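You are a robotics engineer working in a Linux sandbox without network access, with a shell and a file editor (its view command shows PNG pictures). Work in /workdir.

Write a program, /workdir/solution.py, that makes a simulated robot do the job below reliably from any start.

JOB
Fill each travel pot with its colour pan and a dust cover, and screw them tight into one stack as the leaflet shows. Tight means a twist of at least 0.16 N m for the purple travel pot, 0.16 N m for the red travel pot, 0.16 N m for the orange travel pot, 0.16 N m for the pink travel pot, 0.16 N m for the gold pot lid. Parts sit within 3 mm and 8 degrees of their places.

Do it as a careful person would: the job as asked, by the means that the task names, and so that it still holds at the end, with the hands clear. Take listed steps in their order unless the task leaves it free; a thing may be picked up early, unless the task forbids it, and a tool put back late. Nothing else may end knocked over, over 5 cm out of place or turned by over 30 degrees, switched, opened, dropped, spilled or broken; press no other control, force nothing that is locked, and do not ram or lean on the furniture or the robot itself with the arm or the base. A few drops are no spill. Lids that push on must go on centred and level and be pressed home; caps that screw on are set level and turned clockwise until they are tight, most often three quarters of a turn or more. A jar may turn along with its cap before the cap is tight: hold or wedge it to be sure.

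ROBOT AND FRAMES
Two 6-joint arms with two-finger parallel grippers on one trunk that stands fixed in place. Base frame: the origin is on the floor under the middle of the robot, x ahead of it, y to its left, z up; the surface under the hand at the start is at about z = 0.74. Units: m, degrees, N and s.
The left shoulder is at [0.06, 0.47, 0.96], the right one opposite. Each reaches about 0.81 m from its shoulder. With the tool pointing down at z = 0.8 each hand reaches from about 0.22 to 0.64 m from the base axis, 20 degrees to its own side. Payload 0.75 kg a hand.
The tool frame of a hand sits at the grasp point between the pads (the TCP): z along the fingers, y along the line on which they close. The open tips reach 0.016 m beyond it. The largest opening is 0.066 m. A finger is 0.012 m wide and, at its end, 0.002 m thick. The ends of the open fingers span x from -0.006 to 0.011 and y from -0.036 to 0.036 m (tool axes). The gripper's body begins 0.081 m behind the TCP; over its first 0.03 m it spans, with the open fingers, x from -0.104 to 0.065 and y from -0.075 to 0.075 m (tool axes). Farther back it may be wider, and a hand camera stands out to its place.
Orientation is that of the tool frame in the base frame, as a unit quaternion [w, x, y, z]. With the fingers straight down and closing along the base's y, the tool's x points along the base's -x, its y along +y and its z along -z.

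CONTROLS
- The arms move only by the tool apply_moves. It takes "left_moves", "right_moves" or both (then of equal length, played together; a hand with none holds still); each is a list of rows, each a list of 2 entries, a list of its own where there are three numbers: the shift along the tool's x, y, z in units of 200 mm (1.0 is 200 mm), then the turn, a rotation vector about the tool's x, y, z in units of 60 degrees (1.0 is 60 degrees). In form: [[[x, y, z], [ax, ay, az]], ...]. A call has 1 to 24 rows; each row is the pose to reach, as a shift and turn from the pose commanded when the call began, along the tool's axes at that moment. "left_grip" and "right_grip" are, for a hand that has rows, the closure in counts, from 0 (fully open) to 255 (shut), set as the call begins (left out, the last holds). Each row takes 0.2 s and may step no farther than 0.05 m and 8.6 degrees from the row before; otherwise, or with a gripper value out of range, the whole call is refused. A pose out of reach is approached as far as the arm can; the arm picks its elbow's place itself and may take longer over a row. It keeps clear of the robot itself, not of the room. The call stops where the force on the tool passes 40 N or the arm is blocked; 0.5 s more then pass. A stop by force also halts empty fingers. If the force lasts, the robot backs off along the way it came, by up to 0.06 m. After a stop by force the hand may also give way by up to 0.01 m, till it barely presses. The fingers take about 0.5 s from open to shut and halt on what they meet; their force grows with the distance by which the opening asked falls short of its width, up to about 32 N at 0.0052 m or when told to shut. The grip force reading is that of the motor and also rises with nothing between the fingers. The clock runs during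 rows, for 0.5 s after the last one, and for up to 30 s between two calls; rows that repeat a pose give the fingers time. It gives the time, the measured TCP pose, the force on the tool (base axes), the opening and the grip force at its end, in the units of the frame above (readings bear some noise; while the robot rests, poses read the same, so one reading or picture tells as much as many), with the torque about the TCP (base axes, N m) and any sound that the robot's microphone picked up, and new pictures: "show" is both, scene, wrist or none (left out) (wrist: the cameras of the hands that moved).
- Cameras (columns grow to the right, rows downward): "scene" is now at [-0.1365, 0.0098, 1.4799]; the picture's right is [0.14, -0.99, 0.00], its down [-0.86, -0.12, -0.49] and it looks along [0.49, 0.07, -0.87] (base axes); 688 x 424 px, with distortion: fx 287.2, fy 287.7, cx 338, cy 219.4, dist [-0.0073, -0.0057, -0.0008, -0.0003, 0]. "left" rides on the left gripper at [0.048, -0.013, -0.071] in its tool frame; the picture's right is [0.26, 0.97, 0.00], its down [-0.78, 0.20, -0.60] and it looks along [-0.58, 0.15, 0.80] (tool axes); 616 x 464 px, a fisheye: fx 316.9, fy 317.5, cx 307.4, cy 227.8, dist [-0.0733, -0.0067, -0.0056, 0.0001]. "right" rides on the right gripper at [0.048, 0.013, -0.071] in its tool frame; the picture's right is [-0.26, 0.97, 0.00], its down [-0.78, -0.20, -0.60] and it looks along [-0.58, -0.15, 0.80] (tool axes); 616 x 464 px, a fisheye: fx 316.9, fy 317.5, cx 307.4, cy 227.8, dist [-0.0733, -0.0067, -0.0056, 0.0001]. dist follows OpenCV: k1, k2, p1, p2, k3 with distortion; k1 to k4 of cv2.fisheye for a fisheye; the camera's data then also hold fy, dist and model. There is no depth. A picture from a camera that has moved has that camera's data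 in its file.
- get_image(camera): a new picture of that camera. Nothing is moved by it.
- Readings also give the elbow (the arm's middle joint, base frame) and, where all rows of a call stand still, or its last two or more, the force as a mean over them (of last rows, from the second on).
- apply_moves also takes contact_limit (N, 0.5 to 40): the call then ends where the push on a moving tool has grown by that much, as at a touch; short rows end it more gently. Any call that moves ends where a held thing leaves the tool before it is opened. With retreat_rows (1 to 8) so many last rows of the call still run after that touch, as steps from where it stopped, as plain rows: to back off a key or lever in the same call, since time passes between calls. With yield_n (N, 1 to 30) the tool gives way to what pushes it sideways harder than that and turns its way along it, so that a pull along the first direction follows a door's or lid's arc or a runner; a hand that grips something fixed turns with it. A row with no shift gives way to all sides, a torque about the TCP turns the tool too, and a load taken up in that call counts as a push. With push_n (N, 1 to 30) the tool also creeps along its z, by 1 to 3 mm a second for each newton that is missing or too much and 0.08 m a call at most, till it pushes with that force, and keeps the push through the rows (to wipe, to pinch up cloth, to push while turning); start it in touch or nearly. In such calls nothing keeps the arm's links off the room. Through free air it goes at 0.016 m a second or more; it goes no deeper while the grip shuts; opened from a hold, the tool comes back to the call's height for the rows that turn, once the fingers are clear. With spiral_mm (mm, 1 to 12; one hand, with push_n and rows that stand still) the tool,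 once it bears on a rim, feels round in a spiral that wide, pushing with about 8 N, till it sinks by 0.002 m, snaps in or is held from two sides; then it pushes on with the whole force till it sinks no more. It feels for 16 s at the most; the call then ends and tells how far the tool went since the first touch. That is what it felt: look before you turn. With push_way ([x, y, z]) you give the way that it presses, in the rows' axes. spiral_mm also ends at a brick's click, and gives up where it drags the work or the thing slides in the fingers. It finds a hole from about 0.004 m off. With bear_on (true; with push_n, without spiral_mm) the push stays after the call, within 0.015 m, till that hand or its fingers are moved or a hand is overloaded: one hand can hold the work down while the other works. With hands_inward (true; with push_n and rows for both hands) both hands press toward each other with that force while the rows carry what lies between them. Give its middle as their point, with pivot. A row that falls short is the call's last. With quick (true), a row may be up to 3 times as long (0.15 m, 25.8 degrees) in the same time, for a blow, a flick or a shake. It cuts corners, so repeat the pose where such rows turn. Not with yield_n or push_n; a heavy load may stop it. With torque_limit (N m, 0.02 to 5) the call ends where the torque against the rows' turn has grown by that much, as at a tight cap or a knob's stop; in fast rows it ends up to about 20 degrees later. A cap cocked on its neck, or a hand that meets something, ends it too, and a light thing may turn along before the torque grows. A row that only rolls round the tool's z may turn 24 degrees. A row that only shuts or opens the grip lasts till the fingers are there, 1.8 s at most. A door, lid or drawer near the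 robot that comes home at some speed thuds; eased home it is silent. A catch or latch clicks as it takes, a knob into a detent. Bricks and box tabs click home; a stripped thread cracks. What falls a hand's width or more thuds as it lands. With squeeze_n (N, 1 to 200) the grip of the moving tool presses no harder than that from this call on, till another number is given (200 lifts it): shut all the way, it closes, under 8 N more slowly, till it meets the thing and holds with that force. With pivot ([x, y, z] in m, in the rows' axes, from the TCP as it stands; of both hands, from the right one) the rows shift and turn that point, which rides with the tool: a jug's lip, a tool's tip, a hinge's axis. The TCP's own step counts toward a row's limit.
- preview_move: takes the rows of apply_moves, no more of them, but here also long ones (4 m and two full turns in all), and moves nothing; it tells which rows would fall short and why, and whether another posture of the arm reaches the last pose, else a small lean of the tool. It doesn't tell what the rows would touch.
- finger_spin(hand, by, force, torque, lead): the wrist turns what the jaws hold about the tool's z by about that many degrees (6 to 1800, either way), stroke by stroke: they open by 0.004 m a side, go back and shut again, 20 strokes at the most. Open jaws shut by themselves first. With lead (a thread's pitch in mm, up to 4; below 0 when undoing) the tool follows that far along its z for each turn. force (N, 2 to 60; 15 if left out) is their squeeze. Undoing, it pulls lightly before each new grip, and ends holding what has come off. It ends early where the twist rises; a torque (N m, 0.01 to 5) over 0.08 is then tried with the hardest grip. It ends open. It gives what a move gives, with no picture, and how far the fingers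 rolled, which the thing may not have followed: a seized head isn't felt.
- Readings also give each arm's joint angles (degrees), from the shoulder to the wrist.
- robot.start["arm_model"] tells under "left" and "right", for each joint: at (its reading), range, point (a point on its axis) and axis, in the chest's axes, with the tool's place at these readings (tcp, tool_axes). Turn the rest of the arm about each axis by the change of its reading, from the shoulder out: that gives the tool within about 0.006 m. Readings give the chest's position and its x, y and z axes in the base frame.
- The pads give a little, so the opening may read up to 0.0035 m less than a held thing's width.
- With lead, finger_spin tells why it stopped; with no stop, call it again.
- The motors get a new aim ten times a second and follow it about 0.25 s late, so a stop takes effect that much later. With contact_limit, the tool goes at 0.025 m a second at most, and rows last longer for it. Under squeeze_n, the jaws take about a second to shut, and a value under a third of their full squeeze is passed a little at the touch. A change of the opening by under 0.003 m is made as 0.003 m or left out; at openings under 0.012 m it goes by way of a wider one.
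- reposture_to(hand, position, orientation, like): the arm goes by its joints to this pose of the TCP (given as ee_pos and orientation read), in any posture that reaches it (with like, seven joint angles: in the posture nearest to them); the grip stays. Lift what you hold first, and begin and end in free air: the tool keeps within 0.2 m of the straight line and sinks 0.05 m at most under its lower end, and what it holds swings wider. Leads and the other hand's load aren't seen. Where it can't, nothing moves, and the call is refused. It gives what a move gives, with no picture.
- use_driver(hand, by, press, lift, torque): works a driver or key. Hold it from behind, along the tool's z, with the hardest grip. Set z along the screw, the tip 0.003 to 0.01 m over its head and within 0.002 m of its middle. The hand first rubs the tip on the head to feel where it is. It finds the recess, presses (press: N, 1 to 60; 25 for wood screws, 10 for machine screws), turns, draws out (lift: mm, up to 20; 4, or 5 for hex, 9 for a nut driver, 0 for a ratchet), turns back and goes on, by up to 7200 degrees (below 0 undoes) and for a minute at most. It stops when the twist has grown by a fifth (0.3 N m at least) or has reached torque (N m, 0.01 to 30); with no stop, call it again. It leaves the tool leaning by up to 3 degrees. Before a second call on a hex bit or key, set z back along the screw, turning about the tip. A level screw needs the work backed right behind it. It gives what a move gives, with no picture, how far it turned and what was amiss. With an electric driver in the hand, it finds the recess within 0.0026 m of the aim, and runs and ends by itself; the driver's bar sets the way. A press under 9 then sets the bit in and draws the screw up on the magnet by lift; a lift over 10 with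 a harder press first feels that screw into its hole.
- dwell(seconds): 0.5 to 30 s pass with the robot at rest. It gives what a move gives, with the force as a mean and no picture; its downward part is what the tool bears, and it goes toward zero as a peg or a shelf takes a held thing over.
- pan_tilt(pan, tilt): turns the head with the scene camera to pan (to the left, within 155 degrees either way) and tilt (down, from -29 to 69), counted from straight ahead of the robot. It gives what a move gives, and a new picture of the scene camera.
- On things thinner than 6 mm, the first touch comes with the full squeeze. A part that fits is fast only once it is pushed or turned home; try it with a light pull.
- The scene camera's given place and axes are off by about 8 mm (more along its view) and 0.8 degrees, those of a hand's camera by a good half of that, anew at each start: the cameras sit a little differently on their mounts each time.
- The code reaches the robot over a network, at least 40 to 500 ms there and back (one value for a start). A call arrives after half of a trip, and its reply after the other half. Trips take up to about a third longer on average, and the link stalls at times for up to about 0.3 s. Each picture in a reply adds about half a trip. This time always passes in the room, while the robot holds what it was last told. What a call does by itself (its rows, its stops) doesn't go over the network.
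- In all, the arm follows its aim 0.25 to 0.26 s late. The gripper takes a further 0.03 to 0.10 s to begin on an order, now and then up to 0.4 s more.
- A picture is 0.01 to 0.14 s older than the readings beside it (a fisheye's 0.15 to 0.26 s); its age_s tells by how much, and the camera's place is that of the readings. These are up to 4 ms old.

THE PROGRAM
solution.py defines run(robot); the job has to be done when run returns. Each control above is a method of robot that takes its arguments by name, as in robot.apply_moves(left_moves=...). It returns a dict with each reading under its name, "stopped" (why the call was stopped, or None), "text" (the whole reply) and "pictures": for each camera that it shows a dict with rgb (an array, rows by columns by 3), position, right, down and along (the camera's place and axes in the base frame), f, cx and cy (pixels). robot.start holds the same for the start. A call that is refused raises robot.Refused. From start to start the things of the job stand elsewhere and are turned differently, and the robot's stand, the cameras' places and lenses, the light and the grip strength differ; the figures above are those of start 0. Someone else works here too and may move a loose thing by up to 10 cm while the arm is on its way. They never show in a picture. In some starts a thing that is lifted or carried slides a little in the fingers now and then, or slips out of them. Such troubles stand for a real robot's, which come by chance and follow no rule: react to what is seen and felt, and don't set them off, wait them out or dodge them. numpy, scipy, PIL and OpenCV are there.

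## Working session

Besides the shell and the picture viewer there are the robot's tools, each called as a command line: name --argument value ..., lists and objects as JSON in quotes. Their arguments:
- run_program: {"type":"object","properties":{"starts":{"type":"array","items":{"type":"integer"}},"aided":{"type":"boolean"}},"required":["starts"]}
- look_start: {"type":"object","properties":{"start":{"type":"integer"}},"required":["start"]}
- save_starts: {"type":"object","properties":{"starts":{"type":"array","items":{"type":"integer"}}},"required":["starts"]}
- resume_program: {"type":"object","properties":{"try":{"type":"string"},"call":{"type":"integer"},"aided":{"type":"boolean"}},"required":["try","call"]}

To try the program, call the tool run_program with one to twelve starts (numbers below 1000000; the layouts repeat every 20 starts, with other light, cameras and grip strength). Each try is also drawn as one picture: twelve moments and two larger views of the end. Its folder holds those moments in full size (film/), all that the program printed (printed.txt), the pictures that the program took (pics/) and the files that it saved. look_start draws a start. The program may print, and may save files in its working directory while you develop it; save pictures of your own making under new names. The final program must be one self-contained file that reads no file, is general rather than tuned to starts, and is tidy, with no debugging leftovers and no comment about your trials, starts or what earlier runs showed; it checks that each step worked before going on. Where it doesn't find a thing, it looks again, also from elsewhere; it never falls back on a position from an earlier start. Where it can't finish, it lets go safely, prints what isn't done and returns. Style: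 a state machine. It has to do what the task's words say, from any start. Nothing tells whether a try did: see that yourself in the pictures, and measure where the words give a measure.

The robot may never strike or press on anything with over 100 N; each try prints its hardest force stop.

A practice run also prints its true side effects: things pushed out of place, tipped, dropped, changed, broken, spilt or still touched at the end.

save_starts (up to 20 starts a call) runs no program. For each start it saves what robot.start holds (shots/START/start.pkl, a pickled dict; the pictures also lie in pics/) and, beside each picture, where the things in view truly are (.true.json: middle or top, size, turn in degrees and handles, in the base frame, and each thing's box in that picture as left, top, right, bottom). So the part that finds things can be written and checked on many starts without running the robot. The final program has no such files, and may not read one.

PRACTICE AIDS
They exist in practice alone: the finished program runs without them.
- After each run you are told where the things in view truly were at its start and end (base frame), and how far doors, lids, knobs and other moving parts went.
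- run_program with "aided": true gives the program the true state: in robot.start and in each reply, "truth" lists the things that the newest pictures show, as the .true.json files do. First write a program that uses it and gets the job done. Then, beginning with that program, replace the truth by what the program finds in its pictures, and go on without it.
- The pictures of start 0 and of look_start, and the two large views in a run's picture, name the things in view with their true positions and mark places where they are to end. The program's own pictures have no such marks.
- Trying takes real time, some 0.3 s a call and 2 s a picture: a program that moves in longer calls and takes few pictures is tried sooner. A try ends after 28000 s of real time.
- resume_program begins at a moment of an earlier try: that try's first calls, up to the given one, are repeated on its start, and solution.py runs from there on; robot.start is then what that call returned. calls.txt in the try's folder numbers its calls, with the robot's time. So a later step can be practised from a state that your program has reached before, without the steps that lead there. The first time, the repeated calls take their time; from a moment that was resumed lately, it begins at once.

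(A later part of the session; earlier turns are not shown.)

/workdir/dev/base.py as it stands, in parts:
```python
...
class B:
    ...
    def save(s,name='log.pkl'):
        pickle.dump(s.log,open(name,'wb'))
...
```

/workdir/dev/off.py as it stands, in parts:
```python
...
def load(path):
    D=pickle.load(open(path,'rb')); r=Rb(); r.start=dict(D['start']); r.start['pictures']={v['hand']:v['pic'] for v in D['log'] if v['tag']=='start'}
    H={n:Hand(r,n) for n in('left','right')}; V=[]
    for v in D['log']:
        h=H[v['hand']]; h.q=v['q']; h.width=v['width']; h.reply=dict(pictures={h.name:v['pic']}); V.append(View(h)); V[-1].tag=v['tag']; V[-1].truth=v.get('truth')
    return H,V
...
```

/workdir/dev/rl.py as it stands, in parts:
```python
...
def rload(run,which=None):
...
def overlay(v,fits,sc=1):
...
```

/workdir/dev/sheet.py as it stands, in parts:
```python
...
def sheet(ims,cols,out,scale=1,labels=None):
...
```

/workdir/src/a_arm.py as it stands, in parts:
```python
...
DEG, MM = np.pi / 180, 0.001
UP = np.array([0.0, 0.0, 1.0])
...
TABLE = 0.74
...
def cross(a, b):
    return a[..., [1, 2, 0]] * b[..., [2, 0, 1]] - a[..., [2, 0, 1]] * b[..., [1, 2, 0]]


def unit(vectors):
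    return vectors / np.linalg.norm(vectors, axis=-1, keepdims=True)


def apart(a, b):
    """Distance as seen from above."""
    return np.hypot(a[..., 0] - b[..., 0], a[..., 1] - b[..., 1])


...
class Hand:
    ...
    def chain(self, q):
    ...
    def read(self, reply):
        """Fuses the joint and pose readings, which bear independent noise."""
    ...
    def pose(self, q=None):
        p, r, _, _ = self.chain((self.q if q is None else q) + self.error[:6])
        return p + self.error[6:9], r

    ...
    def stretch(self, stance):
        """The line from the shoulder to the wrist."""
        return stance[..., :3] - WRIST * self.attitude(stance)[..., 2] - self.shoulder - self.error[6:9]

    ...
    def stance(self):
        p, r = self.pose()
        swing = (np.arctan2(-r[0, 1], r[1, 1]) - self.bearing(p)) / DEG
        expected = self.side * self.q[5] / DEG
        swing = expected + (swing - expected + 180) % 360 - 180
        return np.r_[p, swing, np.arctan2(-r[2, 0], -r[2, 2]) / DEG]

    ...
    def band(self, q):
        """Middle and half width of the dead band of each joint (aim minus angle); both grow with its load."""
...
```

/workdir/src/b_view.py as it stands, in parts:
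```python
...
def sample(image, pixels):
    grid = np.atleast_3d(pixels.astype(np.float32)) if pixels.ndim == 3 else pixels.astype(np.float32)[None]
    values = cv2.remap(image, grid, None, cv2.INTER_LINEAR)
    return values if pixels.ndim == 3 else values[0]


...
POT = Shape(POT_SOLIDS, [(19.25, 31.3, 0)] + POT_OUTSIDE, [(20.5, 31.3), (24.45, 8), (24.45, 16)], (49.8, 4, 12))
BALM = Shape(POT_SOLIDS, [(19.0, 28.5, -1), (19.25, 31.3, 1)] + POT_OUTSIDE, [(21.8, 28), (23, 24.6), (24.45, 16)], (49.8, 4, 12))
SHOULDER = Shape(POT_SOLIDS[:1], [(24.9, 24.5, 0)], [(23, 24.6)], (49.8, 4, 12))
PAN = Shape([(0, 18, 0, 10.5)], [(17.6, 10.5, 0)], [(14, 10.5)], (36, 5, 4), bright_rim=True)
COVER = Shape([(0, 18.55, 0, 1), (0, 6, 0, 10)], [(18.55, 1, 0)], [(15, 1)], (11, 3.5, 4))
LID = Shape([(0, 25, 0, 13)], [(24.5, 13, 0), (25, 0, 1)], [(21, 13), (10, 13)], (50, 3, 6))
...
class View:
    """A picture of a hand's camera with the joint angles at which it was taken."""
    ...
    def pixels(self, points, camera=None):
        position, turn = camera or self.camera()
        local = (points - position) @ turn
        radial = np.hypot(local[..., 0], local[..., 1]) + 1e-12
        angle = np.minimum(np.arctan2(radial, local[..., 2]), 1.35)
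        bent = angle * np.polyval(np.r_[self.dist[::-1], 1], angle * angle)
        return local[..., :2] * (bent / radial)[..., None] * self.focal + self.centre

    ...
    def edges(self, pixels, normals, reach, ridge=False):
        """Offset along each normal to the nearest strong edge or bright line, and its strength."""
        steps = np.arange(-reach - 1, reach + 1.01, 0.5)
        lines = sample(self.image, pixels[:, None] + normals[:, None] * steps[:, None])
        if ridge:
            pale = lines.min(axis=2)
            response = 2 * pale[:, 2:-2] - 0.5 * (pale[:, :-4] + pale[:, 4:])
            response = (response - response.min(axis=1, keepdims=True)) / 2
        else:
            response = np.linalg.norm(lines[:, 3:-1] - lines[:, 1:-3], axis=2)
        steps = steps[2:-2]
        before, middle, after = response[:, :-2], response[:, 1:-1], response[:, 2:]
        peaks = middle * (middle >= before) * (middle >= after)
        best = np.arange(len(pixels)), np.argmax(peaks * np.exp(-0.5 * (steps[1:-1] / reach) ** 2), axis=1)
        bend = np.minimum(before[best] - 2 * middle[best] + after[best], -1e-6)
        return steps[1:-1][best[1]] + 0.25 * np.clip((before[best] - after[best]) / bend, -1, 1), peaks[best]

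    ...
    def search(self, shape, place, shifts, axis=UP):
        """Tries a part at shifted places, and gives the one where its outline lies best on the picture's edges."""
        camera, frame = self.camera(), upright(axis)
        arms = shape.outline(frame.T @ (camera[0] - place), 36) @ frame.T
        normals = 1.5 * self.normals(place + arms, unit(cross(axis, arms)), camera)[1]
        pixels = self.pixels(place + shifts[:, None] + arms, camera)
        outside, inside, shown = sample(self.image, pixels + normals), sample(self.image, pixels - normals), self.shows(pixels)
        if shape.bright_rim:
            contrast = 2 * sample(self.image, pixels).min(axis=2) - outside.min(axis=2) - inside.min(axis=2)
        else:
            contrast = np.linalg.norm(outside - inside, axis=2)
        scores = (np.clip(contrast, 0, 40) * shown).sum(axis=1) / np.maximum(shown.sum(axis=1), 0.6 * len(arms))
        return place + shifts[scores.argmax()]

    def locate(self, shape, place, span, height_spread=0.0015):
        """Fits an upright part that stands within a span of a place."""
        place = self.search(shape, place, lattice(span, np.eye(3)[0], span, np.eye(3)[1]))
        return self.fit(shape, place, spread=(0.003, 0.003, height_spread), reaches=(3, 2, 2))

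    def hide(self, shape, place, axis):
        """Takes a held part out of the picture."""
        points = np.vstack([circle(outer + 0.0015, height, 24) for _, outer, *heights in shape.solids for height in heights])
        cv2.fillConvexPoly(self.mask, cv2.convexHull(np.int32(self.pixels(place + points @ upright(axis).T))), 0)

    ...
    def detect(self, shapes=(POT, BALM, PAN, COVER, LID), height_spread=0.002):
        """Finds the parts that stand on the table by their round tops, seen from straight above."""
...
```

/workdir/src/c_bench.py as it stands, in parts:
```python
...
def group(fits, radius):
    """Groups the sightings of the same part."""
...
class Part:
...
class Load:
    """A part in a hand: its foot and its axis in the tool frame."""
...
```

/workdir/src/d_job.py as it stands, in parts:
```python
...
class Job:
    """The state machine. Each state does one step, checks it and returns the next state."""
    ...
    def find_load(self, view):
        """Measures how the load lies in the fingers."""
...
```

```bash
cd /workdir && tail -22 runs/022_start14/trace.txt | cut -c1-250;  tail -16 runs/022_start6/trace.txt | cut -c1-250; tail -12 runs/022_start10/trace.txt | cut -c1-250; python3 dev/sum.py 022_start10
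```

```text
  #364 730.0 r st [409.6  -61.23 807.37  -0.19  -0.35] w 65.8 F [-0.9, -1.2, -0.5] M [0.02, 0.03, -0.01]  
     miss [-1.   -1.   -1.63 -0.19 -0.35] lag [ 0.04 -0.09 -0.13 -0.16 -0.09 -0.06]
   view 54 right orange pot [ 352 -149  831] t0 y-142 | cover [ 352 -148  842] t0 y125 | pink pot [ 352 -149  857] t0 y-141
   find_part: support 0.97 [410.67 -59.68 740.02] moved [0.07 0.54 0.02]
  #365 732.0 r st [409.47 -59.88 758.4   -0.09  -0.16] w 51.7 F [6.1, 6.0, -3.3] M [-0.07, 0.09, -0.03]  
     miss [-1.2  -0.2  -2.63 -0.09 -0.16] lag [-0.01 -0.18 -0.13 -0.27  0.18  0.12]
  #366 733.4 r st [409.48 -59.57 760.44  -0.08  -0.11] w 51.7 F [2.2, 3.3, -1.8] M [-0.15, 0.15, -0.07]  
     miss [-1.2   0.11 -0.58 -0.08 -0.11] lag [-0.02  0.   -0.13 -0.27  0.02  0.13]
  #367 734.8 r st [409.97 -59.06 760.56  -0.1    0.09] w 51.7 F [3.6, 5.0, -1.6] M [-0.17, 0.18, 0.02]  
     miss [-0.7   0.62 -0.46 -0.1   0.09] lag [ 0.01  0.01 -0.13 -0.27  0.19  0.12]
  #368 736.2 r st [409.9  -59.05 760.72  -0.1    0.09] w 51.7 F [1.1, 0.4, -1.5] M [-0.03, 0.05, 0.01]  
     miss [-0.78  0.63 -0.3  -0.1   0.09] lag [-0.01  0.02 -0.14 -0.27  0.19  0.12]
  #369 737.2 r st [409.99 -59.3  762.2   -0.07  -0.17] w 34.3 F [-4.4, -6.3, -0.3] M [0.17, -0.13, -0.01]  
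  #370 739.0 r st [409.95 -59.23 785.01  -0.17  -0.07] w 34.3 F [3.1, 2.8, -2.9] M [-0.02, 0.06, 0.0]  
     miss [-0.72  0.45 -1.02 -0.17 -0.07] lag [ 0.02 -0.11  0.03 -0.25  0.02  0.04]
FILL 10  real 1123
  #371 742.0 r st [ 368.29 -125.42  912.86    0.11   -0.7 ] w 34.3 F [-0.8, -1.8, -4.5] M [0.11, -0.19, 0.02]  
     miss [-1.09 -1.04 -4.61  0.11 -0.7 ] lag [ 0.13 -0.41 -0.16 -0.36 -0.06  0.38]
   view 55 right cover [ 352 -148  842] t0 y125 | pink pot [ 352 -149  857] t0 y-141 | pink pan [ 370 -128  898] t1 y-81
   held: support 0.82 foot [ 3.9   0.28 15.33] d [ 4.12  0.28 -6.84] axis [-4.15 -0.26] was [0.17 0.23]
TROUBLE the pink pan has slid in the fingers
RECOVER 10  real 1128
   find_part: support 0.76 [321.77 -30.74 737.35] moved [ 1.77 -0.74 -2.65]
  #418 874.8 l st [322.61 -31.48 756.53 -10.18   0.26] w 66.0 F [3.4, -5.6, -1.9] M [-0.21, -0.02, 0.02]  
     miss [ 0.85 -0.74  0.17 -0.18  0.26] lag [ 0.07 -0.02  0.09 -0.08  0.17  0.25]
  #419 876.3 l st [322.2  -30.18 756.57 -10.09   0.04] w 66.0 F [4.9, -11.0, -2.7] M [0.26, 0.08, -0.02]  
     miss [ 0.43  0.56  0.22 -0.09  0.04] lag [-0.01  0.17 -0.3   0.22  0.21 -0.06]
  #420 877.5 l st [322.1  -29.76 756.66 -10.2   -0.07] w 48.8 F [-0.4, 2.0, 0.8] M [0.0, 0.07, -0.03]  
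  #421 879.4 l st [321.99 -31.19 782.92 -10.05   0.28] w 48.8 F [-0.1, 1.3, -2.4] M [-0.18, -0.01, 0.03]  
     miss [ 0.22 -0.45  1.57 -0.05  0.28] lag [-0.03  0.24 -0.23  0.01  0.22  0.04]
SET_ON 12  real 1298
  #422 884.4 l st [348.33  35.63 934.67  76.97   0.39] w 48.8 F [7.9, -12.9, -1.2] M [-0.17, 0.04, -0.01]  
  #423 889.2 l st [369.79  91.21 916.86 149.83  -0.2 ] w 48.8 F [-2.8, 2.9, -1.6] M [-0.2, -0.16, 0.0]  
     miss [-0.05 -0.84  2.26 -0.17 -0.2 ] lag [-0.    0.09  0.24 -0.15 -0.19  0.23]
   view 65 left pink pot [370  61 857] t0 y-166 | cover [370  60 867] t0 y-174 | lid [365  89 907] t0 y44
   held: support 0.83 foot [-0.65  0.61 19.96] d [0.21 0.61 0.65] axis [3.3  0.12] was [0.07 0.2 ]
TROUBLE the lid has slid in the fingers
RECOVER 12  real 1312
  #107 262.8 r st [385.18 -31.59 840.18  89.96   0.04] w 65.5 F [-0.9, -1.4, -1.3] M [0.01, -0.07, 0.02]  
     miss [-0.84 -0.04 -0.62 -0.04  0.04] lag [-0.05  0.   -0.13 -0.05  0.03 -0.01]
   view 20 right black pot [411 -51 756] t0 y143 | purple pot [411 -51 781] t0 y-47
   find_top: support 0.90 [410.63 -51.09 764.55] moved [ 0.54 -1.64 -0.95]
FETCH 1  real 360
STAGE 1 purple pan real 360
PICK 1 right purple pan real 361
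  #108 269.4 r st [550.16  21.59 806.35   0.22  32.91] w 65.5 F [11.4, 11.0, -2.2] M [-0.14, 0.03, 0.04]  
     miss [-0.04 -0.63 -2.25  0.22 -0.09] lag [ 0.06 -0.09 -0.19 -0.19  0.19  0.31]
   view 21 right black pot [411 -51 756] t0 y143 | purple pot [411 -51 781] t0 y-47
   find_part: support 1.00 [555.61  27.25 739.59] moved [ 0.79  0.4  -0.41]
RECOVER 1  real 368
== runs/022_start10/trace.txt
SURVEY0
CHOOSE_SITE0 site [ 0.41 -0.05  0.74] right
CLEAR_SITE0
STAGE0 cover
PICK0 right cover part1.00(-0.1,-0.1,0.0)
PUT0 right held0.91 d(-0.6,-0.0) a(0.8,-0.3)
CLEAR_SITE0
PICK0 left black pot part0.72(-0.6,-0.5,0.1)
PUT0 left held0.71 d(0.6,3.4) a(0.4,0.7)
CLEAR_SITE0
STAGE0 purple pot
PICK0 right purple pot part0.99(0.7,0.4,-1.0)
PUT0 right held0.98 d(0.4,-0.3) a(0.1,0.2)
PICK0 right purple pot part0.98(1.0,-0.7,2.8)
SET_ON0 held0.99 d(0.3,2.1) a(0.6,0.2) top1.00(0.1,0.6,0.1) R0.8
HOLD0
TIGHTEN0 | 0.6 0.6 0.4 0.6 0.6 0.6 0.4 0.7 0.5 0.5 0.5 0.5 0.7 0.6 0.7 0.6 | 0.6 1.4 1.7 2.2 2.1 4.3
SET_DOWN0
INSPECT0 top0.90(0.5,-1.6,-0.9)
STAGE1 purple pan
PICK1 right purple pan part1.00(0.8,0.4,-0.4)
RECOVER1
```

```bash
cd /workdir && cat > dev/c3.py <<'EOF'
import sys
exec(open('dev/rl.py').read().split("if __name__")[0])
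class L: pass
def held(run,k):
    H,V=rload(run,[k]); v=V[k]; h=v.hand; name,foot,axis=v.log['load']
    shape={'pan':PAN,'pot':POT,'lid':LID,'cover':COVER}[name.split()[-1]]
    if 'black' in name: shape=BALM
    ld=Load.__new__(Load); ld.part=Part(name,shape,None); ld.foot,ld.axis=foot.copy(),axis.copy(); h.load=ld
    try: f=Job.find_load(None,v)
    except Trouble: f=None
    p,R=h.pose()
    T=[t for t in v.log['truth'] or [] if np.linalg.norm(np.array(t['centre'])-p)<0.035]
    print(run,k,name,f and (round(f.support,2),(1000*(ld.foot-foot)).round(1),((ld.axis-axis)[:2]/DEG).round(1)),[(t['name'],t['tilt']) for t in T])
    return v,f,p+R@foot
def crop(v,fits,at,sc=3,half=300):
    im=overlay(v,fits,sc); c=(v.pixels(at[None])[0]*sc).astype(int)
    im=cv2.copyMakeBorder(im,half,half,half,half,0)
    return im[c[1]:c[1]+2*half,c[0]:c[0]+2*half]
if __name__=='__main__':
    ims=[]
    for a in sys.argv[1:]:
        run,k=a.split(':'); v,f,at=held(run,int(k)); ims.append(crop(v,[f],at+0.008*UP,2,250))
    sheet(ims,min(3,len(ims)),'view/a.png',1,sys.argv[1:])
EOF
grep -B1 "held" runs/022_start6/trace.txt | grep view | tail -7 | cut -c1-20; python3 dev/c3.py 022_start14:55 022_start6:65 022_start6:63 022_start6:53 022_start6:55 022_start14:13
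```

```text
   view 50 left oran
   view 53 right ora
   view 55 left cove
   view 58 right cov
   view 60 left pink
   view 63 right pin
   view 65 left pink
022_start14 55 pink pan (np.float64(0.82), array([ 4.1,  0.3, -6.8]), array([-4.3, -0.5])) [('pink colour pan', 1)]
022_start6 65 lid (np.float64(0.83), array([0.2, 0.6, 0.7]), array([ 3.2, -0.1])) [('gold pot lid', 0)]
022_start6 63 lid (np.float64(0.9), array([-0.5, -0.3, -0.3]), array([-0.2,  0.3])) [('gold pot lid', 0)]
022_start6 53 pink pan (np.float64(0.58), array([ 0.8,  0.4, -3.3]), array([-1.3, -1.8])) [('pink colour pan', 0)]
022_start6 55 pink pan (np.float64(0.83), array([ 2.5, -0.1, -0.6]), array([-1.2,  1.1])) [('pink colour pan', 0)]
022_start14 13 black pot (np.float64(0.76), array([-1.4, -0.3,  3.4]), array([-1. ,  0.1])) [('black balm pot', 0)]
```

View /workdir/view/a.png

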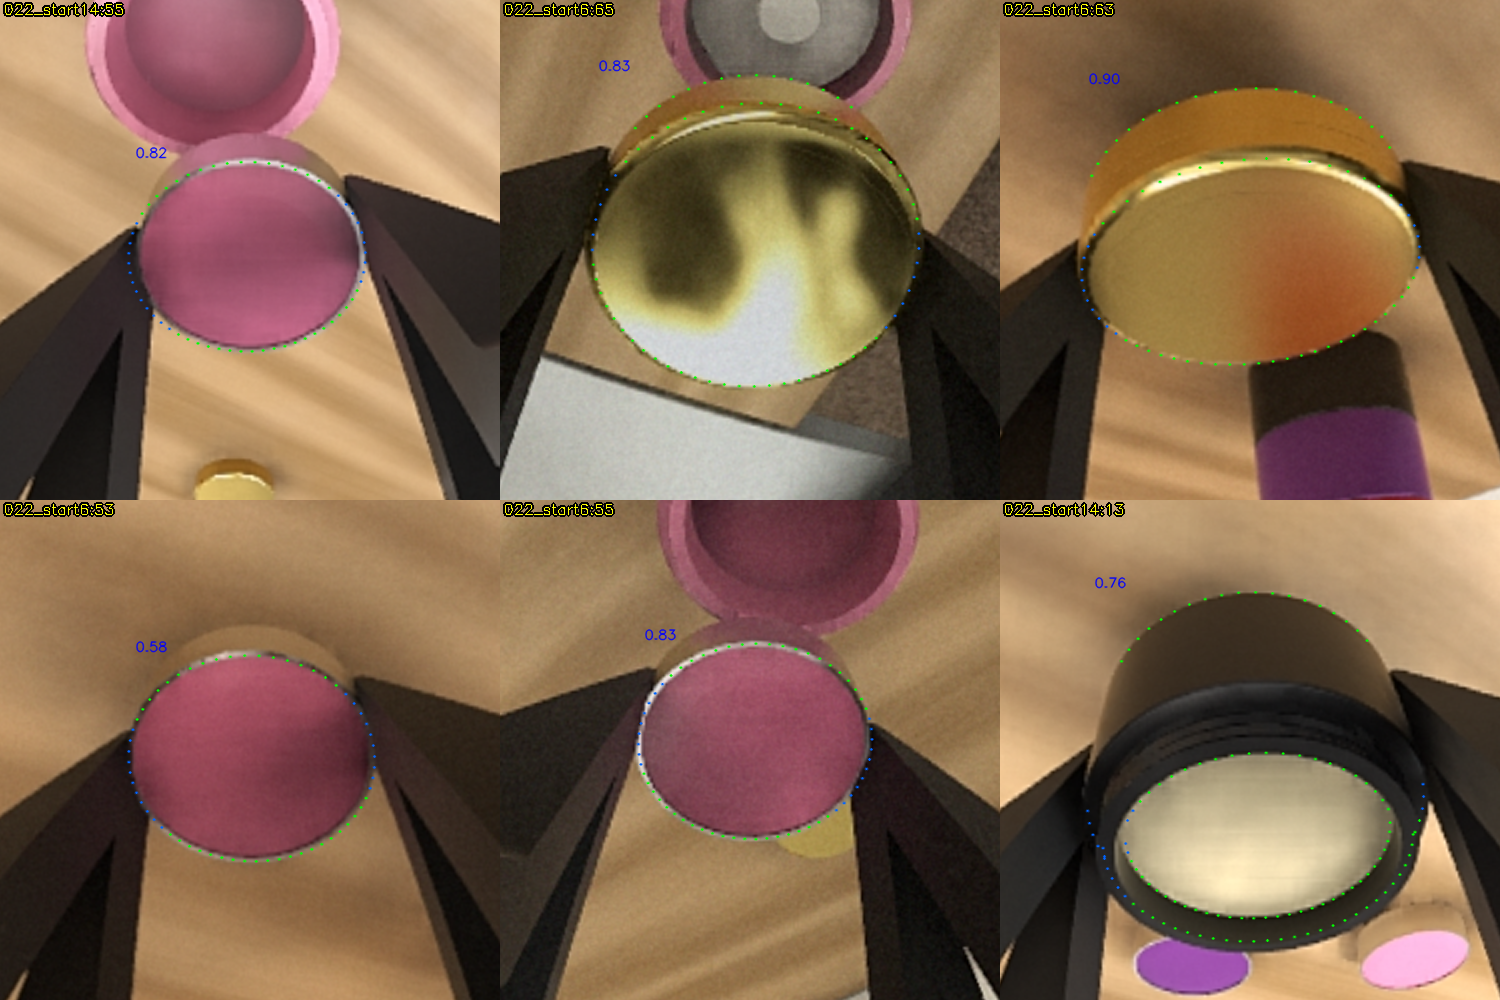

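```bash
cd /workdir && cat > dev/ev.py <<'EOF'
import sys
exec(open('dev/rl.py').read().split("if __name__")[0])
np.set_printoptions(precision=1,suppress=True,linewidth=200)
def short(n):
    if 'dust' in n: return 'cover'
    if 'gold' in n: return 'lid'
    if 'travel' in n or 'balm' in n or 'colour pan' in n: return n.split()[0]+' '+n.split()[-1]
def shape_of(name): return BALM if 'black' in name else {'pan':PAN,'pot':POT,'lid':LID,'cover':COVER}[name.split()[-1]]
def truths(v): return [(short(t['name']),np.array(t['centre'])-UP*shape_of(short(t['name'])).height/2,t['tilt']) for t in v.log['truth'] or [] if short(t['name'])]
def offset(V):
    d=[]
    for v in V.values():
        if v.tag=='survey':
            for f in v.detect():
                T=[p for n,p,_ in truths(v) if n==f.name and apart(p,f.place)<0.02]
                if T: d.append(np.r_[f.place[:2]-T[0][:2],0,T[0][:2]])
    d=np.array(d); A=np.c_[np.ones(len(d)),d[:,3:]]
    c=np.linalg.lstsq(A,d[:,:3],rcond=None)[0]
    return c
def loadall(runs):
    out=[]
    for r in runs:
        H,V=rload(r)
        cache='dev/off_%s.npy'%r
        if not os.path.exists(cache): np.save(cache,offset(V))
        c=np.load(cache)
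        for k,v in V.items():
            v.run,v.k=r,k
            v.T=[(n,p+np.r_[1,p[:2]]@c,t) for n,p,t in truths(v)]
            for t in v.T:
                if t[1][2]<TABLE+0.002: t[1][2]=TABLE
            out.append(v)
    return out
def mkload(v):
    name,foot,axis=v.log['load']; ld=Load.__new__(Load); ld.part=Part(name,shape_of(name),None); ld.foot,ld.axis=foot.copy(),axis.copy(); v.hand.load=ld; v.hand.q=v.q; v.hand.width=v.width
    return ld
import os
RUNS=[os.path.basename(p) for p in sorted(glob.glob('runs/02[02]_*'))]
if __name__=='__main__':
    R={}
    for v in loadall(RUNS):
        p,r=v.hand.pose(v.q)
        if v.tag=='pick':
            n,t,_=min(v.T,key=lambda t:np.linalg.norm(t[1]-p-0.07*r[:,2]*0+0.068*UP))
            f=v.locate(shape_of(n),t,0.008,0.0012)
            R.setdefault('pick '+('black' if 'black' in n else n.split()[-1]),[]).append(np.r_[1000*r.T@(f.place-t),100*f.support])
            if abs(f.place[2]-t[2])>0.0015: print(v.run,v.k,n,1000*(f.place-t),f.support,v.log['pic']['age_s'])
    for k,a in R.items(): a=np.array(a); print(k,len(a),'mean',a.mean(0),'sd',a.std(0),'min',a.min(0),'max',a.max(0))
EOF
python3 dev/ev.py
```

```text
020_start2 18 purple pot [ 0.  -0.8  1.7] 0.9523809523809523 0.204
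020_start2 21 purple pan [-1.2  1.6 -2.7] 1.0 0.207
022_start10 18 purple pot [1.1 0.5 2.8] 0.9841269841269841 0.19
022_start14 12 black pot [-0.1 -0.4  1.5] 0.7672413793103449 0.169
022_start14 23 red pot [-0.1 -1.6 -2.1] 0.9849624060150376 0.222
022_start14 25 red pot [0.1 0.7 3.1] 0.9491525423728814 0.186
022_start14 31 cover [-0.2 -1.1  1.9] 1.0 0.226
022_start14 33 cover [ 0.6 -0.9  1.7] 1.0 0.183
022_start14 38 orange pot [ 0.4 -0.   3.5] 0.9831932773109243 0.16
022_start14 44 cover [-0.8 -1.1  1.6] 1.0 0.202
022_start14 46 cover [ 0.1 -0.4  2.1] 1.0 0.16
022_start14 49 pink pot [-1.1 -0.4  2. ] 0.912 0.208
022_start14 51 pink pot [ 0.3 -0.5  1.9] 0.9173553719008265 0.171
022_start6 46 cover [ 0.9 -1.7  2.4] 1.0 0.238
022_start6 62 lid [ 0.1  1.6 -1.7] 0.8181818181818182 0.206
022_start6 64 lid [ 1.1 -0.3 -2.8] 0.7866666666666666 0.235
pick pot 22 mean [ 0.3 -0.3 -0.8 95.3] sd [0.8 0.7 1.3 2.6] min [-1.2 -1.5 -3.5 90.3] max [  2.3   2.1   2.3 100. ]
pick pan 20 mean [-0.1 -0.1 -0.1 99.8] sd [1.  0.4 0.9 0.7] min [-1.7 -0.8 -1.4 96.6] max [  2.4   0.5   2.7 100. ]
pick cover 16 mean [ -0.2  -0.4  -0.8 100. ] sd [0.6 0.5 0.8 0. ] min [ -1.9  -1.4  -2.4 100. ] max [  0.7   0.4   0.  100. ]
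pick black 8 mean [ 0.2 -0.3 -0.5 72.2] sd [1.  0.8 0.7 3.7] min [-2.  -1.4 -1.5 65.8] max [ 1.2  1.2  0.6 77.4]
pick lid 2 mean [-0.6  1.   2.4 80.2] sd [0.  0.1 0.4 1.6] min [-0.6  1.   2.  78.7] max [-0.6  1.1  2.8 81.8]
```

```bash
cd /workdir && cat > dev/ev2.py <<'EOF'
exec(open('dev/ev.py').read().split("if __name__")[0])
A=loadall(RUNS); rows=[]
for i,v in enumerate(A):
    p,r=v.hand.pose(v.q); h=v.hand
    if v.tag=='pick':
        n,t,_=min(v.T,key=lambda t:np.linalg.norm(t[1]-p+0.068*UP))
        if 'pot' not in n or 'black' in n: continue
        f=v.locate(shape_of(n),t,0.008,0.0012)
        h.q=v.q; st=h.stance(); out=unit((p-h.shoulder)*[1,1,0]); e=1000*(f.place-t)
        w=A[i+1]; ld=mkload(w); was=ld.foot.copy(); Job.find_load(None,w)
        rows.append((np.linalg.norm(h.stretch(st)),f'{v.run} {v.k} {h.name[0]} sw {st[3]:.0f} tilt {st[4]:.0f} err out {e@out:.1f} side {e@cross(UP,out):.1f} z {e[2]:.1f} held d {1000*(ld.foot-was)} age {v.log["pic"]["age_s"]}'))
for s,t in sorted(rows): print('%.3f'%s,t)
EOF
python3 dev/ev2.py; grep -n -B6 -A12 "view 18 " runs/022_start10/trace.txt | cut -c1-150
```

```text
130-  #52 153.0 r st [ 579.1  -219.76  808.94   -0.09   20.88] w 65.7 F [-1.4, -0.2, -1.7] M [0.07, -0.16, 0.0]  
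131-     miss [ 0.51  0.82  0.47 -0.09  0.16] lag [-0.12 -0.02  0.11  0.21  0.07 -0.27]
132-FETCH 0  real 192
133-PICK 0 right purple pot real 192
134-  #53 155.8 r st [ 580.98 -220.07  810.75   -0.06    0.06] w 65.7 F [-11.2, -5.5, -1.0] M [0.16, -0.15, 0.0]  
135-     miss [ 0.98 -0.07  2.75 -0.06  0.06] lag [ 0.13 -0.01  0.5  -0.21 -0.43  0.06]
136:   view 18 right black pot [409 -51 756] t0 y-83
137-   find_part: support 0.98 [ 580.97 -220.69  742.8 ] moved [ 0.97 -0.69  2.8 ]
138-  #54 158.3 r st [ 581.58 -221.11  761.97   -0.02    0.  ] w 65.7 F [11.0, 5.0, -1.0] M [-0.16, 0.13, -0.02]  
139-     miss [ 0.6  -0.42 -0.83 -0.02  0.  ] lag [ 0.01 -0.17  0.18  0.19 -0.02 -0.13]
140-  #55 160.2 r st [ 581.2  -221.27  760.26   -0.02    0.06] w 48.6 F [11.8, 5.9, 0.0] M [-0.12, 0.05, 0.02]  
141-  #56 162.2 r st [ 581.   -220.46  789.97   -0.      0.36] w 48.6 F [0.2, 0.0, -0.4] M [0.01, 0.16, -0.02]  
142-     miss [ 0.03  0.23  2.17 -0.    0.36] lag [-0.    0.46 -0.64 -0.1   0.41  0.08]
143-SET_ON 0  real 203
144-  #57 167.4 r st [ 471.36 -131.51  800.88   82.17    0.56] w 48.6 F [10.1, 9.0, -3.8] M [-0.04, -0.09, 0.01]  
145-  #58 172.4 r st [382.43 -62.68 810.84 150.33   0.11] w 48.6 F [-5.7, -7.1, -2.3] M [0.12, -0.16, 0.02]  
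146-     miss [ 0.27 -1.51  0.09  0.33  0.11] lag [ 0.09  0.11 -0.15  0.06 -0.07  0.24]
147-   view 19 right black pot [409 -51 756] t0 y-83
148-   held: support 0.99 foot [ 0.29 -0.07 19.6 ] d [ 0.32 -0.07  2.15] axis [0.5  0.06] was [-0.06 -0.18]Traceback (most recent call last):
  File "/workdir/dev/ev2.py", line 1, in <module>
    exec(open('dev/ev.py').read().split("if __name__")[0])
    ~~~~^^^^^^^^^^^^^^^^^^^^^^^^^^^^^^^^^^^^^^^^^^^^^^^^^^
  File "<string>", line 2
    exec(open('dev/rl.py').read().split("
                                        ^
SyntaxError: unterminated string literal (detected at line 2)
```

```bash
cd /workdir && python3 - <<'EOF'
s=open('dev/ev.py').read()
head,main=s.split("if __name__=='__main__':")
open('dev/evl.py','w').write(head)
open('dev/ev.py','w').write("exec(open('dev/evl.py').read())\nif 1:"+main)
s=open('dev/ev2.py').read().split('\n',1)[1]
open('dev/ev2.py','w').write("exec(open('dev/evl.py').read())\n"+s)
EOF
python3 dev/ev2.py
```

```text
Traceback (most recent call last):
  File "/workdir/dev/ev2.py", line 10, in <module>
    w=A[i+1]; ld=mkload(w); was=ld.foot.copy(); Job.find_load(None,w)
      ~^^^^^
IndexError: list index out of range
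```

```bash
cd /workdir && sed -i "s/^    if v.tag=='pick':/    if v.tag=='pick' and i+1<len(A) and A[i+1].log['load']:/" dev/ev2.py && python3 dev/ev2.py
```

```text
0.306 022_start6 49 l sw -0 tilt -0 err out -1.9 side -0.3 z 0.4 held d [-1.   0.  -0.2] age 0.26
0.377 022_start6 36 l sw 0 tilt -0 err out -0.6 side -0.7 z 0.5 held d [ 0.1  0.  -0.1] age 0.262
0.418 020_start8 16 r sw 0 tilt -0 err out -2.3 side 0.1 z -0.3 held d [-0.5 -0.  -0.2] age 0.205
0.418 022_start8 16 r sw 0 tilt 0 err out -0.8 side -0.2 z -0.4 held d [-1.7 -0.1  0.2] age 0.207
0.473 022_start14 49 l sw 0 tilt -0 err out -0.5 side -1.1 z 2.0 held d [-0.1 -0.1  0.1] age 0.208
0.477 022_start6 14 l sw 0 tilt 0 err out -1.3 side -0.0 z -0.1 held d [-1.1 -0.  -0.7] age 0.245
0.477 020_start6 14 l sw 0 tilt 0 err out -0.9 side 2.1 z 0.7 held d [ 0.2 -0.   0.1] age 0.252
0.483 020_start2 16 r sw -0 tilt -0 err out 0.1 side -0.6 z 0.1 held d [-0.3 -0.2  0.1] age 0.208
0.528 020_start1 12 r sw 0 tilt 0 err out -0.2 side -0.2 z 0.5 held d [ 0.2 -0.  -0.2] age 0.193
0.535 022_start6 25 l sw 0 tilt 0 err out -1.0 side -0.0 z 1.4 held d [-0.9  0.1  1.1] age 0.231
0.558 022_start8 27 r sw 0 tilt -0 err out 0.5 side -0.6 z -0.1 held d [-0.1  0.  -0.1] age 0.216
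0.559 022_start14 36 l sw -0 tilt 0 err out 0.2 side -1.5 z 0.3 held d [0.2 0.1 0.1] age 0.209
0.570 022_start14 14 r sw 0 tilt 0 err out -0.1 side 0.3 z 1.5 held d [-0.3  0.1  0.3] age 0.179
0.580 022_start10 18 r sw -0 tilt 0 err out 1.2 side -0.0 z 2.8 held d [ 0.3 -0.1  2.1] age 0.19
0.580 022_start8 25 l sw -0 tilt 15 err out -0.2 side -0.4 z 0.9 held d [-0.3  0.1  0.3] age 0.215
0.582 022_start10 16 r sw -0 tilt 21 err out 0.6 side -0.5 z -1.0 held d [ 0.4 -0.1 -0.3] age 0.183
0.587 022_start14 51 r sw -0 tilt 0 err out -0.3 side -0.5 z 1.9 held d [ 0.1 -0.  -0.8] age 0.171
0.587 022_start14 25 r sw -0 tilt 0 err out 0.6 side 0.4 z 3.1 held d [0.2 0.  2.1] age 0.186
0.590 022_start14 38 r sw 0 tilt 1 err out 0.2 side -0.3 z 3.5 held d [ 0.1 -0.   0.9] age 0.16
0.591 020_start2 18 l sw 0 tilt 1 err out 0.7 side -0.3 z 1.7 held d [-1.6 -0.1 -4.4] age 0.204
0.591 022_start14 23 l sw 0 tilt 21 err out 0.8 side -1.3 z -2.1 held d [-1.  -0.  -1.4] age 0.222
```

```bash
cd /workdir && cat > dev/ev3.py <<'EOF'
exec(open('dev/evl.py').read())
import re
A=loadall(RUNS); W={}
for run in RUNS:
    last={}
    for l in open(f'runs/{run}/trace.txt'):
        m=re.match(r'\s+#\d+ \S+ ([lr]) st .* F (\[.*?\]) M (\[.*?\])',l)
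        if m: last[m.group(1)]=np.r_[eval(m.group(2)),eval(m.group(3))]
        m=re.match(r'\s+view (\d+) ([lr])',l)
        if m and m.group(2) in last: W[run,int(m.group(1))]=last[m.group(2)]
S=[]
for v in A:
    p,r=v.hand.pose(v.q); h=v.hand
    if v.tag=='pick':
        n,t,_=min(v.T,key=lambda t:np.linalg.norm(t[1]-p+0.068*UP))
        if 'black' in n or 'lid' in n: continue
        f=v.locate(shape_of(n),t,0.008,0.005)
    elif v.tag=='look_at_stack':
        T=[t for t in v.T if 'pot' in t[0] and apart(t[1],v.log['stack'])<0.012]
        n,t,_=max(T,key=lambda t:t[1][2])
        if v.log['load']:
            ld=mkload(v); v.hide(ld.part.shape,p+r@ld.foot,r@ld.axis)
        f=v.locate(SHOULDER,t,0.008,0.005)
    else: continue
    p0,r0,axes,points=h.chain(v.q); w=W[v.run,v.k]
    tau=cross(axes,p0-points)@w[:3]+axes@w[3:]
    Jp=cross(axes,t-points).T
    S.append((v.run+h.name,v.tag,f.place-t,Jp,tau,v.q,h.band(v.q)))
pickle.dump(S,open('dev/hyst.pkl','wb'))
EOF
python3 dev/ev3.py; cat > dev/ev4.py <<'EOF'
import pickle,numpy as np
np.set_printoptions(precision=2,suppress=True,linewidth=200)
S=pickle.load(open('dev/hyst.pkl','rb'))
y=np.array([s[2] for s in S])*1000; tau=np.array([s[4] for s in S]); print(len(S),'sd',y.std(0),'tau sd',tau.std(0))
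keys=sorted(set(s[0] for s in S))
for name,feat in (('none',lambda s:np.zeros((3,0))),('tau',lambda s:s[3]*s[4]*np.pi/180*1000),('load',lambda s:(s[3]*s[6][0]*1000)[:,[1,2,4]]),('both',lambda s:np.c_[s[3]*s[4]*np.pi/180*1000,(s[3]*s[6][0]*1000)[:,[1,2,4]]])):
    X=np.vstack([np.c_[feat(s),np.kron(np.eye(len(keys))[keys.index(s[0])],np.eye(3))] for s in S]); n=feat(S[0]).shape[1]
    c=np.linalg.lstsq(X,y.ravel(),rcond=None)[0]; res=(y.ravel()-X@c).reshape(-1,3)
    print(name,'res',res.std(0),'c',c[:n],'+-',np.sqrt(np.diag(np.linalg.pinv(X.T@X)))[:n]*res.std())
EOF
python3 dev/ev4.py
```

```text
58 sd [0.67 0.81 1.16] tau sd [0.3  0.97 1.82 0.12 1.32 0.04]
none res [0.42 0.57 0.99] c [] +- []
tau res [0.44 0.62 0.82] c [ 0.05  0.01 -0.06 -0.36  0.09  4.32] +- [ 0.05  0.02  0.02  0.28  0.03 12.52]
load res [0.41 0.57 0.96] c [ 0.12 -0.63 -3.58] +- [0.05 0.24 2.5 ]
both res [0.42 0.6  0.81] c [ 0.09  0.   -0.05 -0.56  0.08  6.38  0.09 -0.62 -1.42] +- [ 0.05  0.02  0.02  0.29  0.03 12.31  0.05  0.23  2.47]
```

```bash
cd /workdir && grep -n -B8 -A14 "view 18 " runs/020_start2/trace.txt | cut -c1-170
```

```text
119-  #46 137.7 r st [320.1  -58.22 810.24  -0.16  -0.1 ] w 65.9 F [-1.6, -2.9, -0.8] M [0.17, -0.09, -0.04]  
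120-     miss [-0.16  1.02  0.67 -0.16  0.04] lag [-0.08 -0.03  0.2  -0.01 -0.12 -0.18]
121-FETCH 0  real 161
122-PICK 0 left purple pot real 161
123-  #47 142.4 r st [ 250.76 -400.3  1020.28    0.23   -0.06] w 65.9 F [1.3, -0.7, -0.6] M [0.03, 0.15, 0.03]  
124-     miss [ 0.76 -0.3   0.28  0.23 -0.06] lag [ 0.13 -0.14  0.15  0.   -0.05  0.2 ]
125-  #48 148.0 l st [321.61 -61.86 813.48   0.12   0.5 ] w 65.9 F [0.4, 1.3, 0.5] M [0.09, 0.1, 0.0]  
126-     miss [ 1.61 -1.86  5.48  0.12  0.5 ] lag [-0.04  0.06  0.83  0.31 -0.43 -0.21]
127:   view 18 left black pot [311 215 756] t0 y-146
128-   find_part: support 0.94 [319.64 -60.14 741.64] moved [-0.36 -0.14  1.64]
129-  #49 150.5 l st [319.3  -61.7  760.68   0.02   0.01] w 65.9 F [6.2, -11.2, -2.1] M [0.0, 0.05, -0.01]  
130-     miss [-0.34 -1.56 -0.96  0.02  0.01] lag [-0.09 -0.51  0.82 -0.08 -0.34  0.05]
131-  #50 152.2 l st [321.11 -59.04 759.87   0.05  -0.12] w 65.9 F [0.3, -2.0, -0.6] M [0.08, -0.06, -0.01]  
132-     miss [ 1.47  1.1  -1.77  0.05 -0.12] lag [ 0.17 -0.2   0.05  0.01  0.02 -0.06]
133-  #51 153.8 l st [318.68 -60.38 760.65  -0.19  -0.12] w 65.9 F [2.8, -4.2, -1.4] M [0.13, 0.04, -0.03]  
134-     miss [-0.96 -0.24 -0.99 -0.19 -0.12] lag [-0.13 -0.17  0.15  0.09 -0.12  0.13]
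135-  #52 155.5 l st [320.83 -58.98 758.77  -0.03  -0.07] w 65.9 F [4.0, -6.4, -1.6] M [0.1, 0.13, -0.04]  
136-     miss [ 1.19  1.15 -2.87 -0.03 -0.07] lag [ 0.16 -0.17 -0.22 -0.    0.33  0.04]
137-  #53 157.4 l st [321.35 -60.6  763.54  -0.05   0.16] w 48.9 F [-3.5, 6.0, -1.0] M [-0.13, -0.06, 0.02]  
138-  #54 159.4 l st [319.8  -59.53 784.78   0.    -0.21] w 48.9 F [-2.4, 5.2, -2.3] M [-0.18, -0.08, 0.05]  
139-     miss [ 0.16  0.61 -1.86  0.   -0.21] lag [ 0.   -0.21  0.12  0.09 -0.07 -0.06]
140-SET_ON 0  real 182
141-  #55 164.5 l st [309.03 110.36 801.38  82.73  -0.17] w 48.9 F [5.8, -7.5, -4.4] M [0.08, 0.13, 0.04]  
```

```bash
cd /workdir && cat > dev/ev5.py <<'EOF'
exec(open('dev/evl.py').read())
A=loadall(RUNS); ims=[];names=[]
for v in A:
    if v.log['load'] and v.log['load'][0].endswith(sys.argv[1]):
        ld=mkload(v); p,r=v.hand.pose(v.q); at=p+r@ld.foot
        c=(v.pixels((at+0.008*UP)[None])[0]).astype(int); H=int(sys.argv[2])
        im=cv2.copyMakeBorder(cv2.cvtColor(v.rgb,cv2.COLOR_RGB2BGR),H,H,H,H,0)[c[1]:c[1]+2*H,c[0]:c[0]+2*H]
        ims.append(cv2.resize(im,(340,340),interpolation=cv2.INTER_CUBIC)); names.append(f'{v.run[4:]} {v.k}')
print(len(ims)); sheet(ims[:20],5,'view/a.png',1,names[:20])
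EOF
python3 dev/ev5.py pan 75
```

```text
19
```

View /workdir/view/a.png

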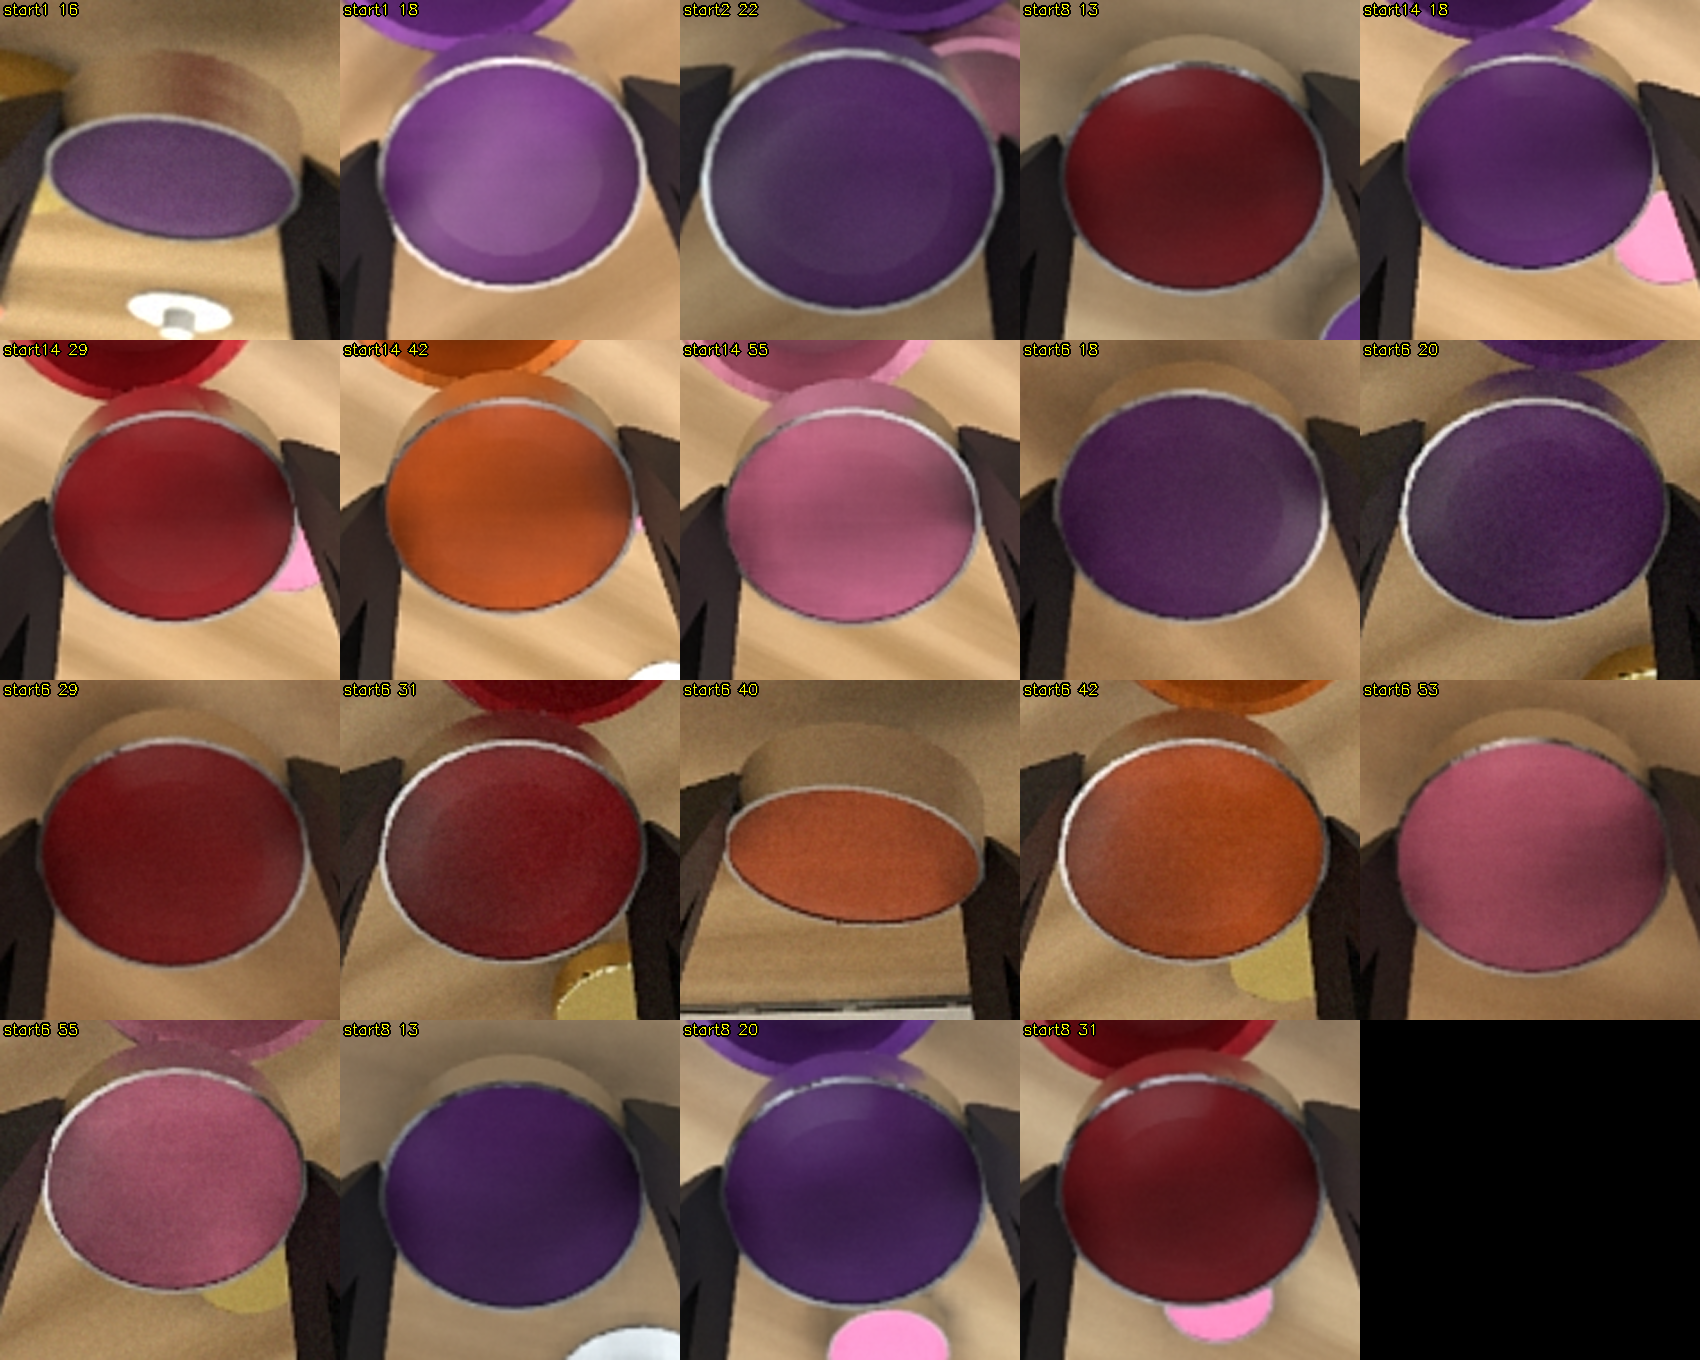

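```bash
cd /workdir && cat > dev/ev6.py <<'EOF'
exec(open('dev/evl.py').read())
A=loadall(RUNS)
src=open('src/b_view.py').read()
def variant(pale,resp=None):
    s=src.replace("pale = lines.min(axis=2)","pale = PALE(lines)").replace("2 * sample(self.image, pixels).min(axis=2) - outside.min(axis=2) - inside.min(axis=2)","2*PALE(sample(self.image, pixels))-PALE(outside)-PALE(inside)")
    if resp: s=s.replace("response = 2 * pale[:, 2:-2] - 0.5 * (pale[:, :-4] + pale[:, 4:])",resp)
    g=dict(globals()); g['PALE']=pale; exec(s,g)
    View.edges=g['View'].edges; View.search=g['View'].search
for name,pale,resp in (('min',lambda l:l.min(-1),None),('ratio',lambda l:200*l.min(-1)/(l.max(-1)+20),None),('ratio5',lambda l:200*l.min(-1)/(l.max(-1)+5),None),('chroma',lambda l:l.min(-1)-l.max(-1),None),
       ('mix',lambda l:2*l.min(-1)-l.max(-1),None),
       ('ratioR',lambda l:200*l.min(-1)/(l.max(-1)+5),"response = 4 * pale[:, 2:-2] - 1.5 * (pale[:, :-4] + pale[:, 4:])")):
    variant(pale,resp); R=[];P=[]
    for v in A:
        p,r=v.hand.pose(v.q)
        if v.log['load'] and v.log['load'][0].endswith('pan'):
            ld=mkload(v); f0,a0=ld.foot.copy(),ld.axis.copy()
            try: f=Job.find_load(None,v)
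            except Trouble: print('fail'); continue
            R.append(np.r_[1000*(ld.foot-f0),(ld.axis-a0)[:2]/DEG,100*f.support])
        if v.tag=='pick':
            n,t,_=min(v.T,key=lambda t:np.linalg.norm(t[1]-p+0.068*UP))
            if 'pan' in n: f=v.locate(PAN,t,0.008,0.0012); P.append(np.r_[1000*r.T@(f.place-t),100*f.support])
    R=np.array(R);P=np.array(P); print(name,'held',R.mean(0),R.std(0),R[:,-1].min(),'| pick',P.mean(0),P.std(0))
EOF
python3 dev/ev6.py
```

```text
min held [ 0.7  0.1 -1.4 -0.5  0.  87.7] [ 1.2  0.2  1.5  1.1  0.7 11.3] 57.6271186440678 | pick [-0.1 -0.1 -0.1 99.8] [1.  0.4 0.9 0.7]
ratio held [-0.  -0.  -0.1 -0.1 -0.  99. ] [0.7 0.2 1.  0.4 0.3 2. ] 92.98245614035088 | pick [  0.1  -0.1  -0.4 100. ] [1.  0.4 1.  0. ]
ratio5 held [-0.1 -0.   0.  -0.  -0.  99.2] [0.7 0.2 1.  0.4 0.3 1.7] 92.98245614035088 | pick [  0.1  -0.1  -0.5 100. ] [1.  0.4 1.  0. ]
chroma held [-0.1 -0.   0.2 -0.1 -0.  99.9] [0.6 0.2 1.  0.3 0.3 0.4] 98.27586206896551 | pick [  0.3  -0.1  -0.8 100. ] [1.  0.5 1.3 0. ]
mix held [ 0.2  0.  -0.5 -0.1  0.  97.7] [0.6 0.1 0.9 0.3 0.3 3.5] 86.4406779661017 | pick [ -0.   -0.1  -0.3 100. ] [1.  0.4 0.9 0. ]
ratioR held [-0.2 -0.   0.2 -0.  -0.  99.5] [0.7 0.2 1.  0.4 0.4 1.2] 94.73684210526315 | pick [  0.1  -0.1  -0.3 100. ] [1.  0.4 1.  0. ]
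```

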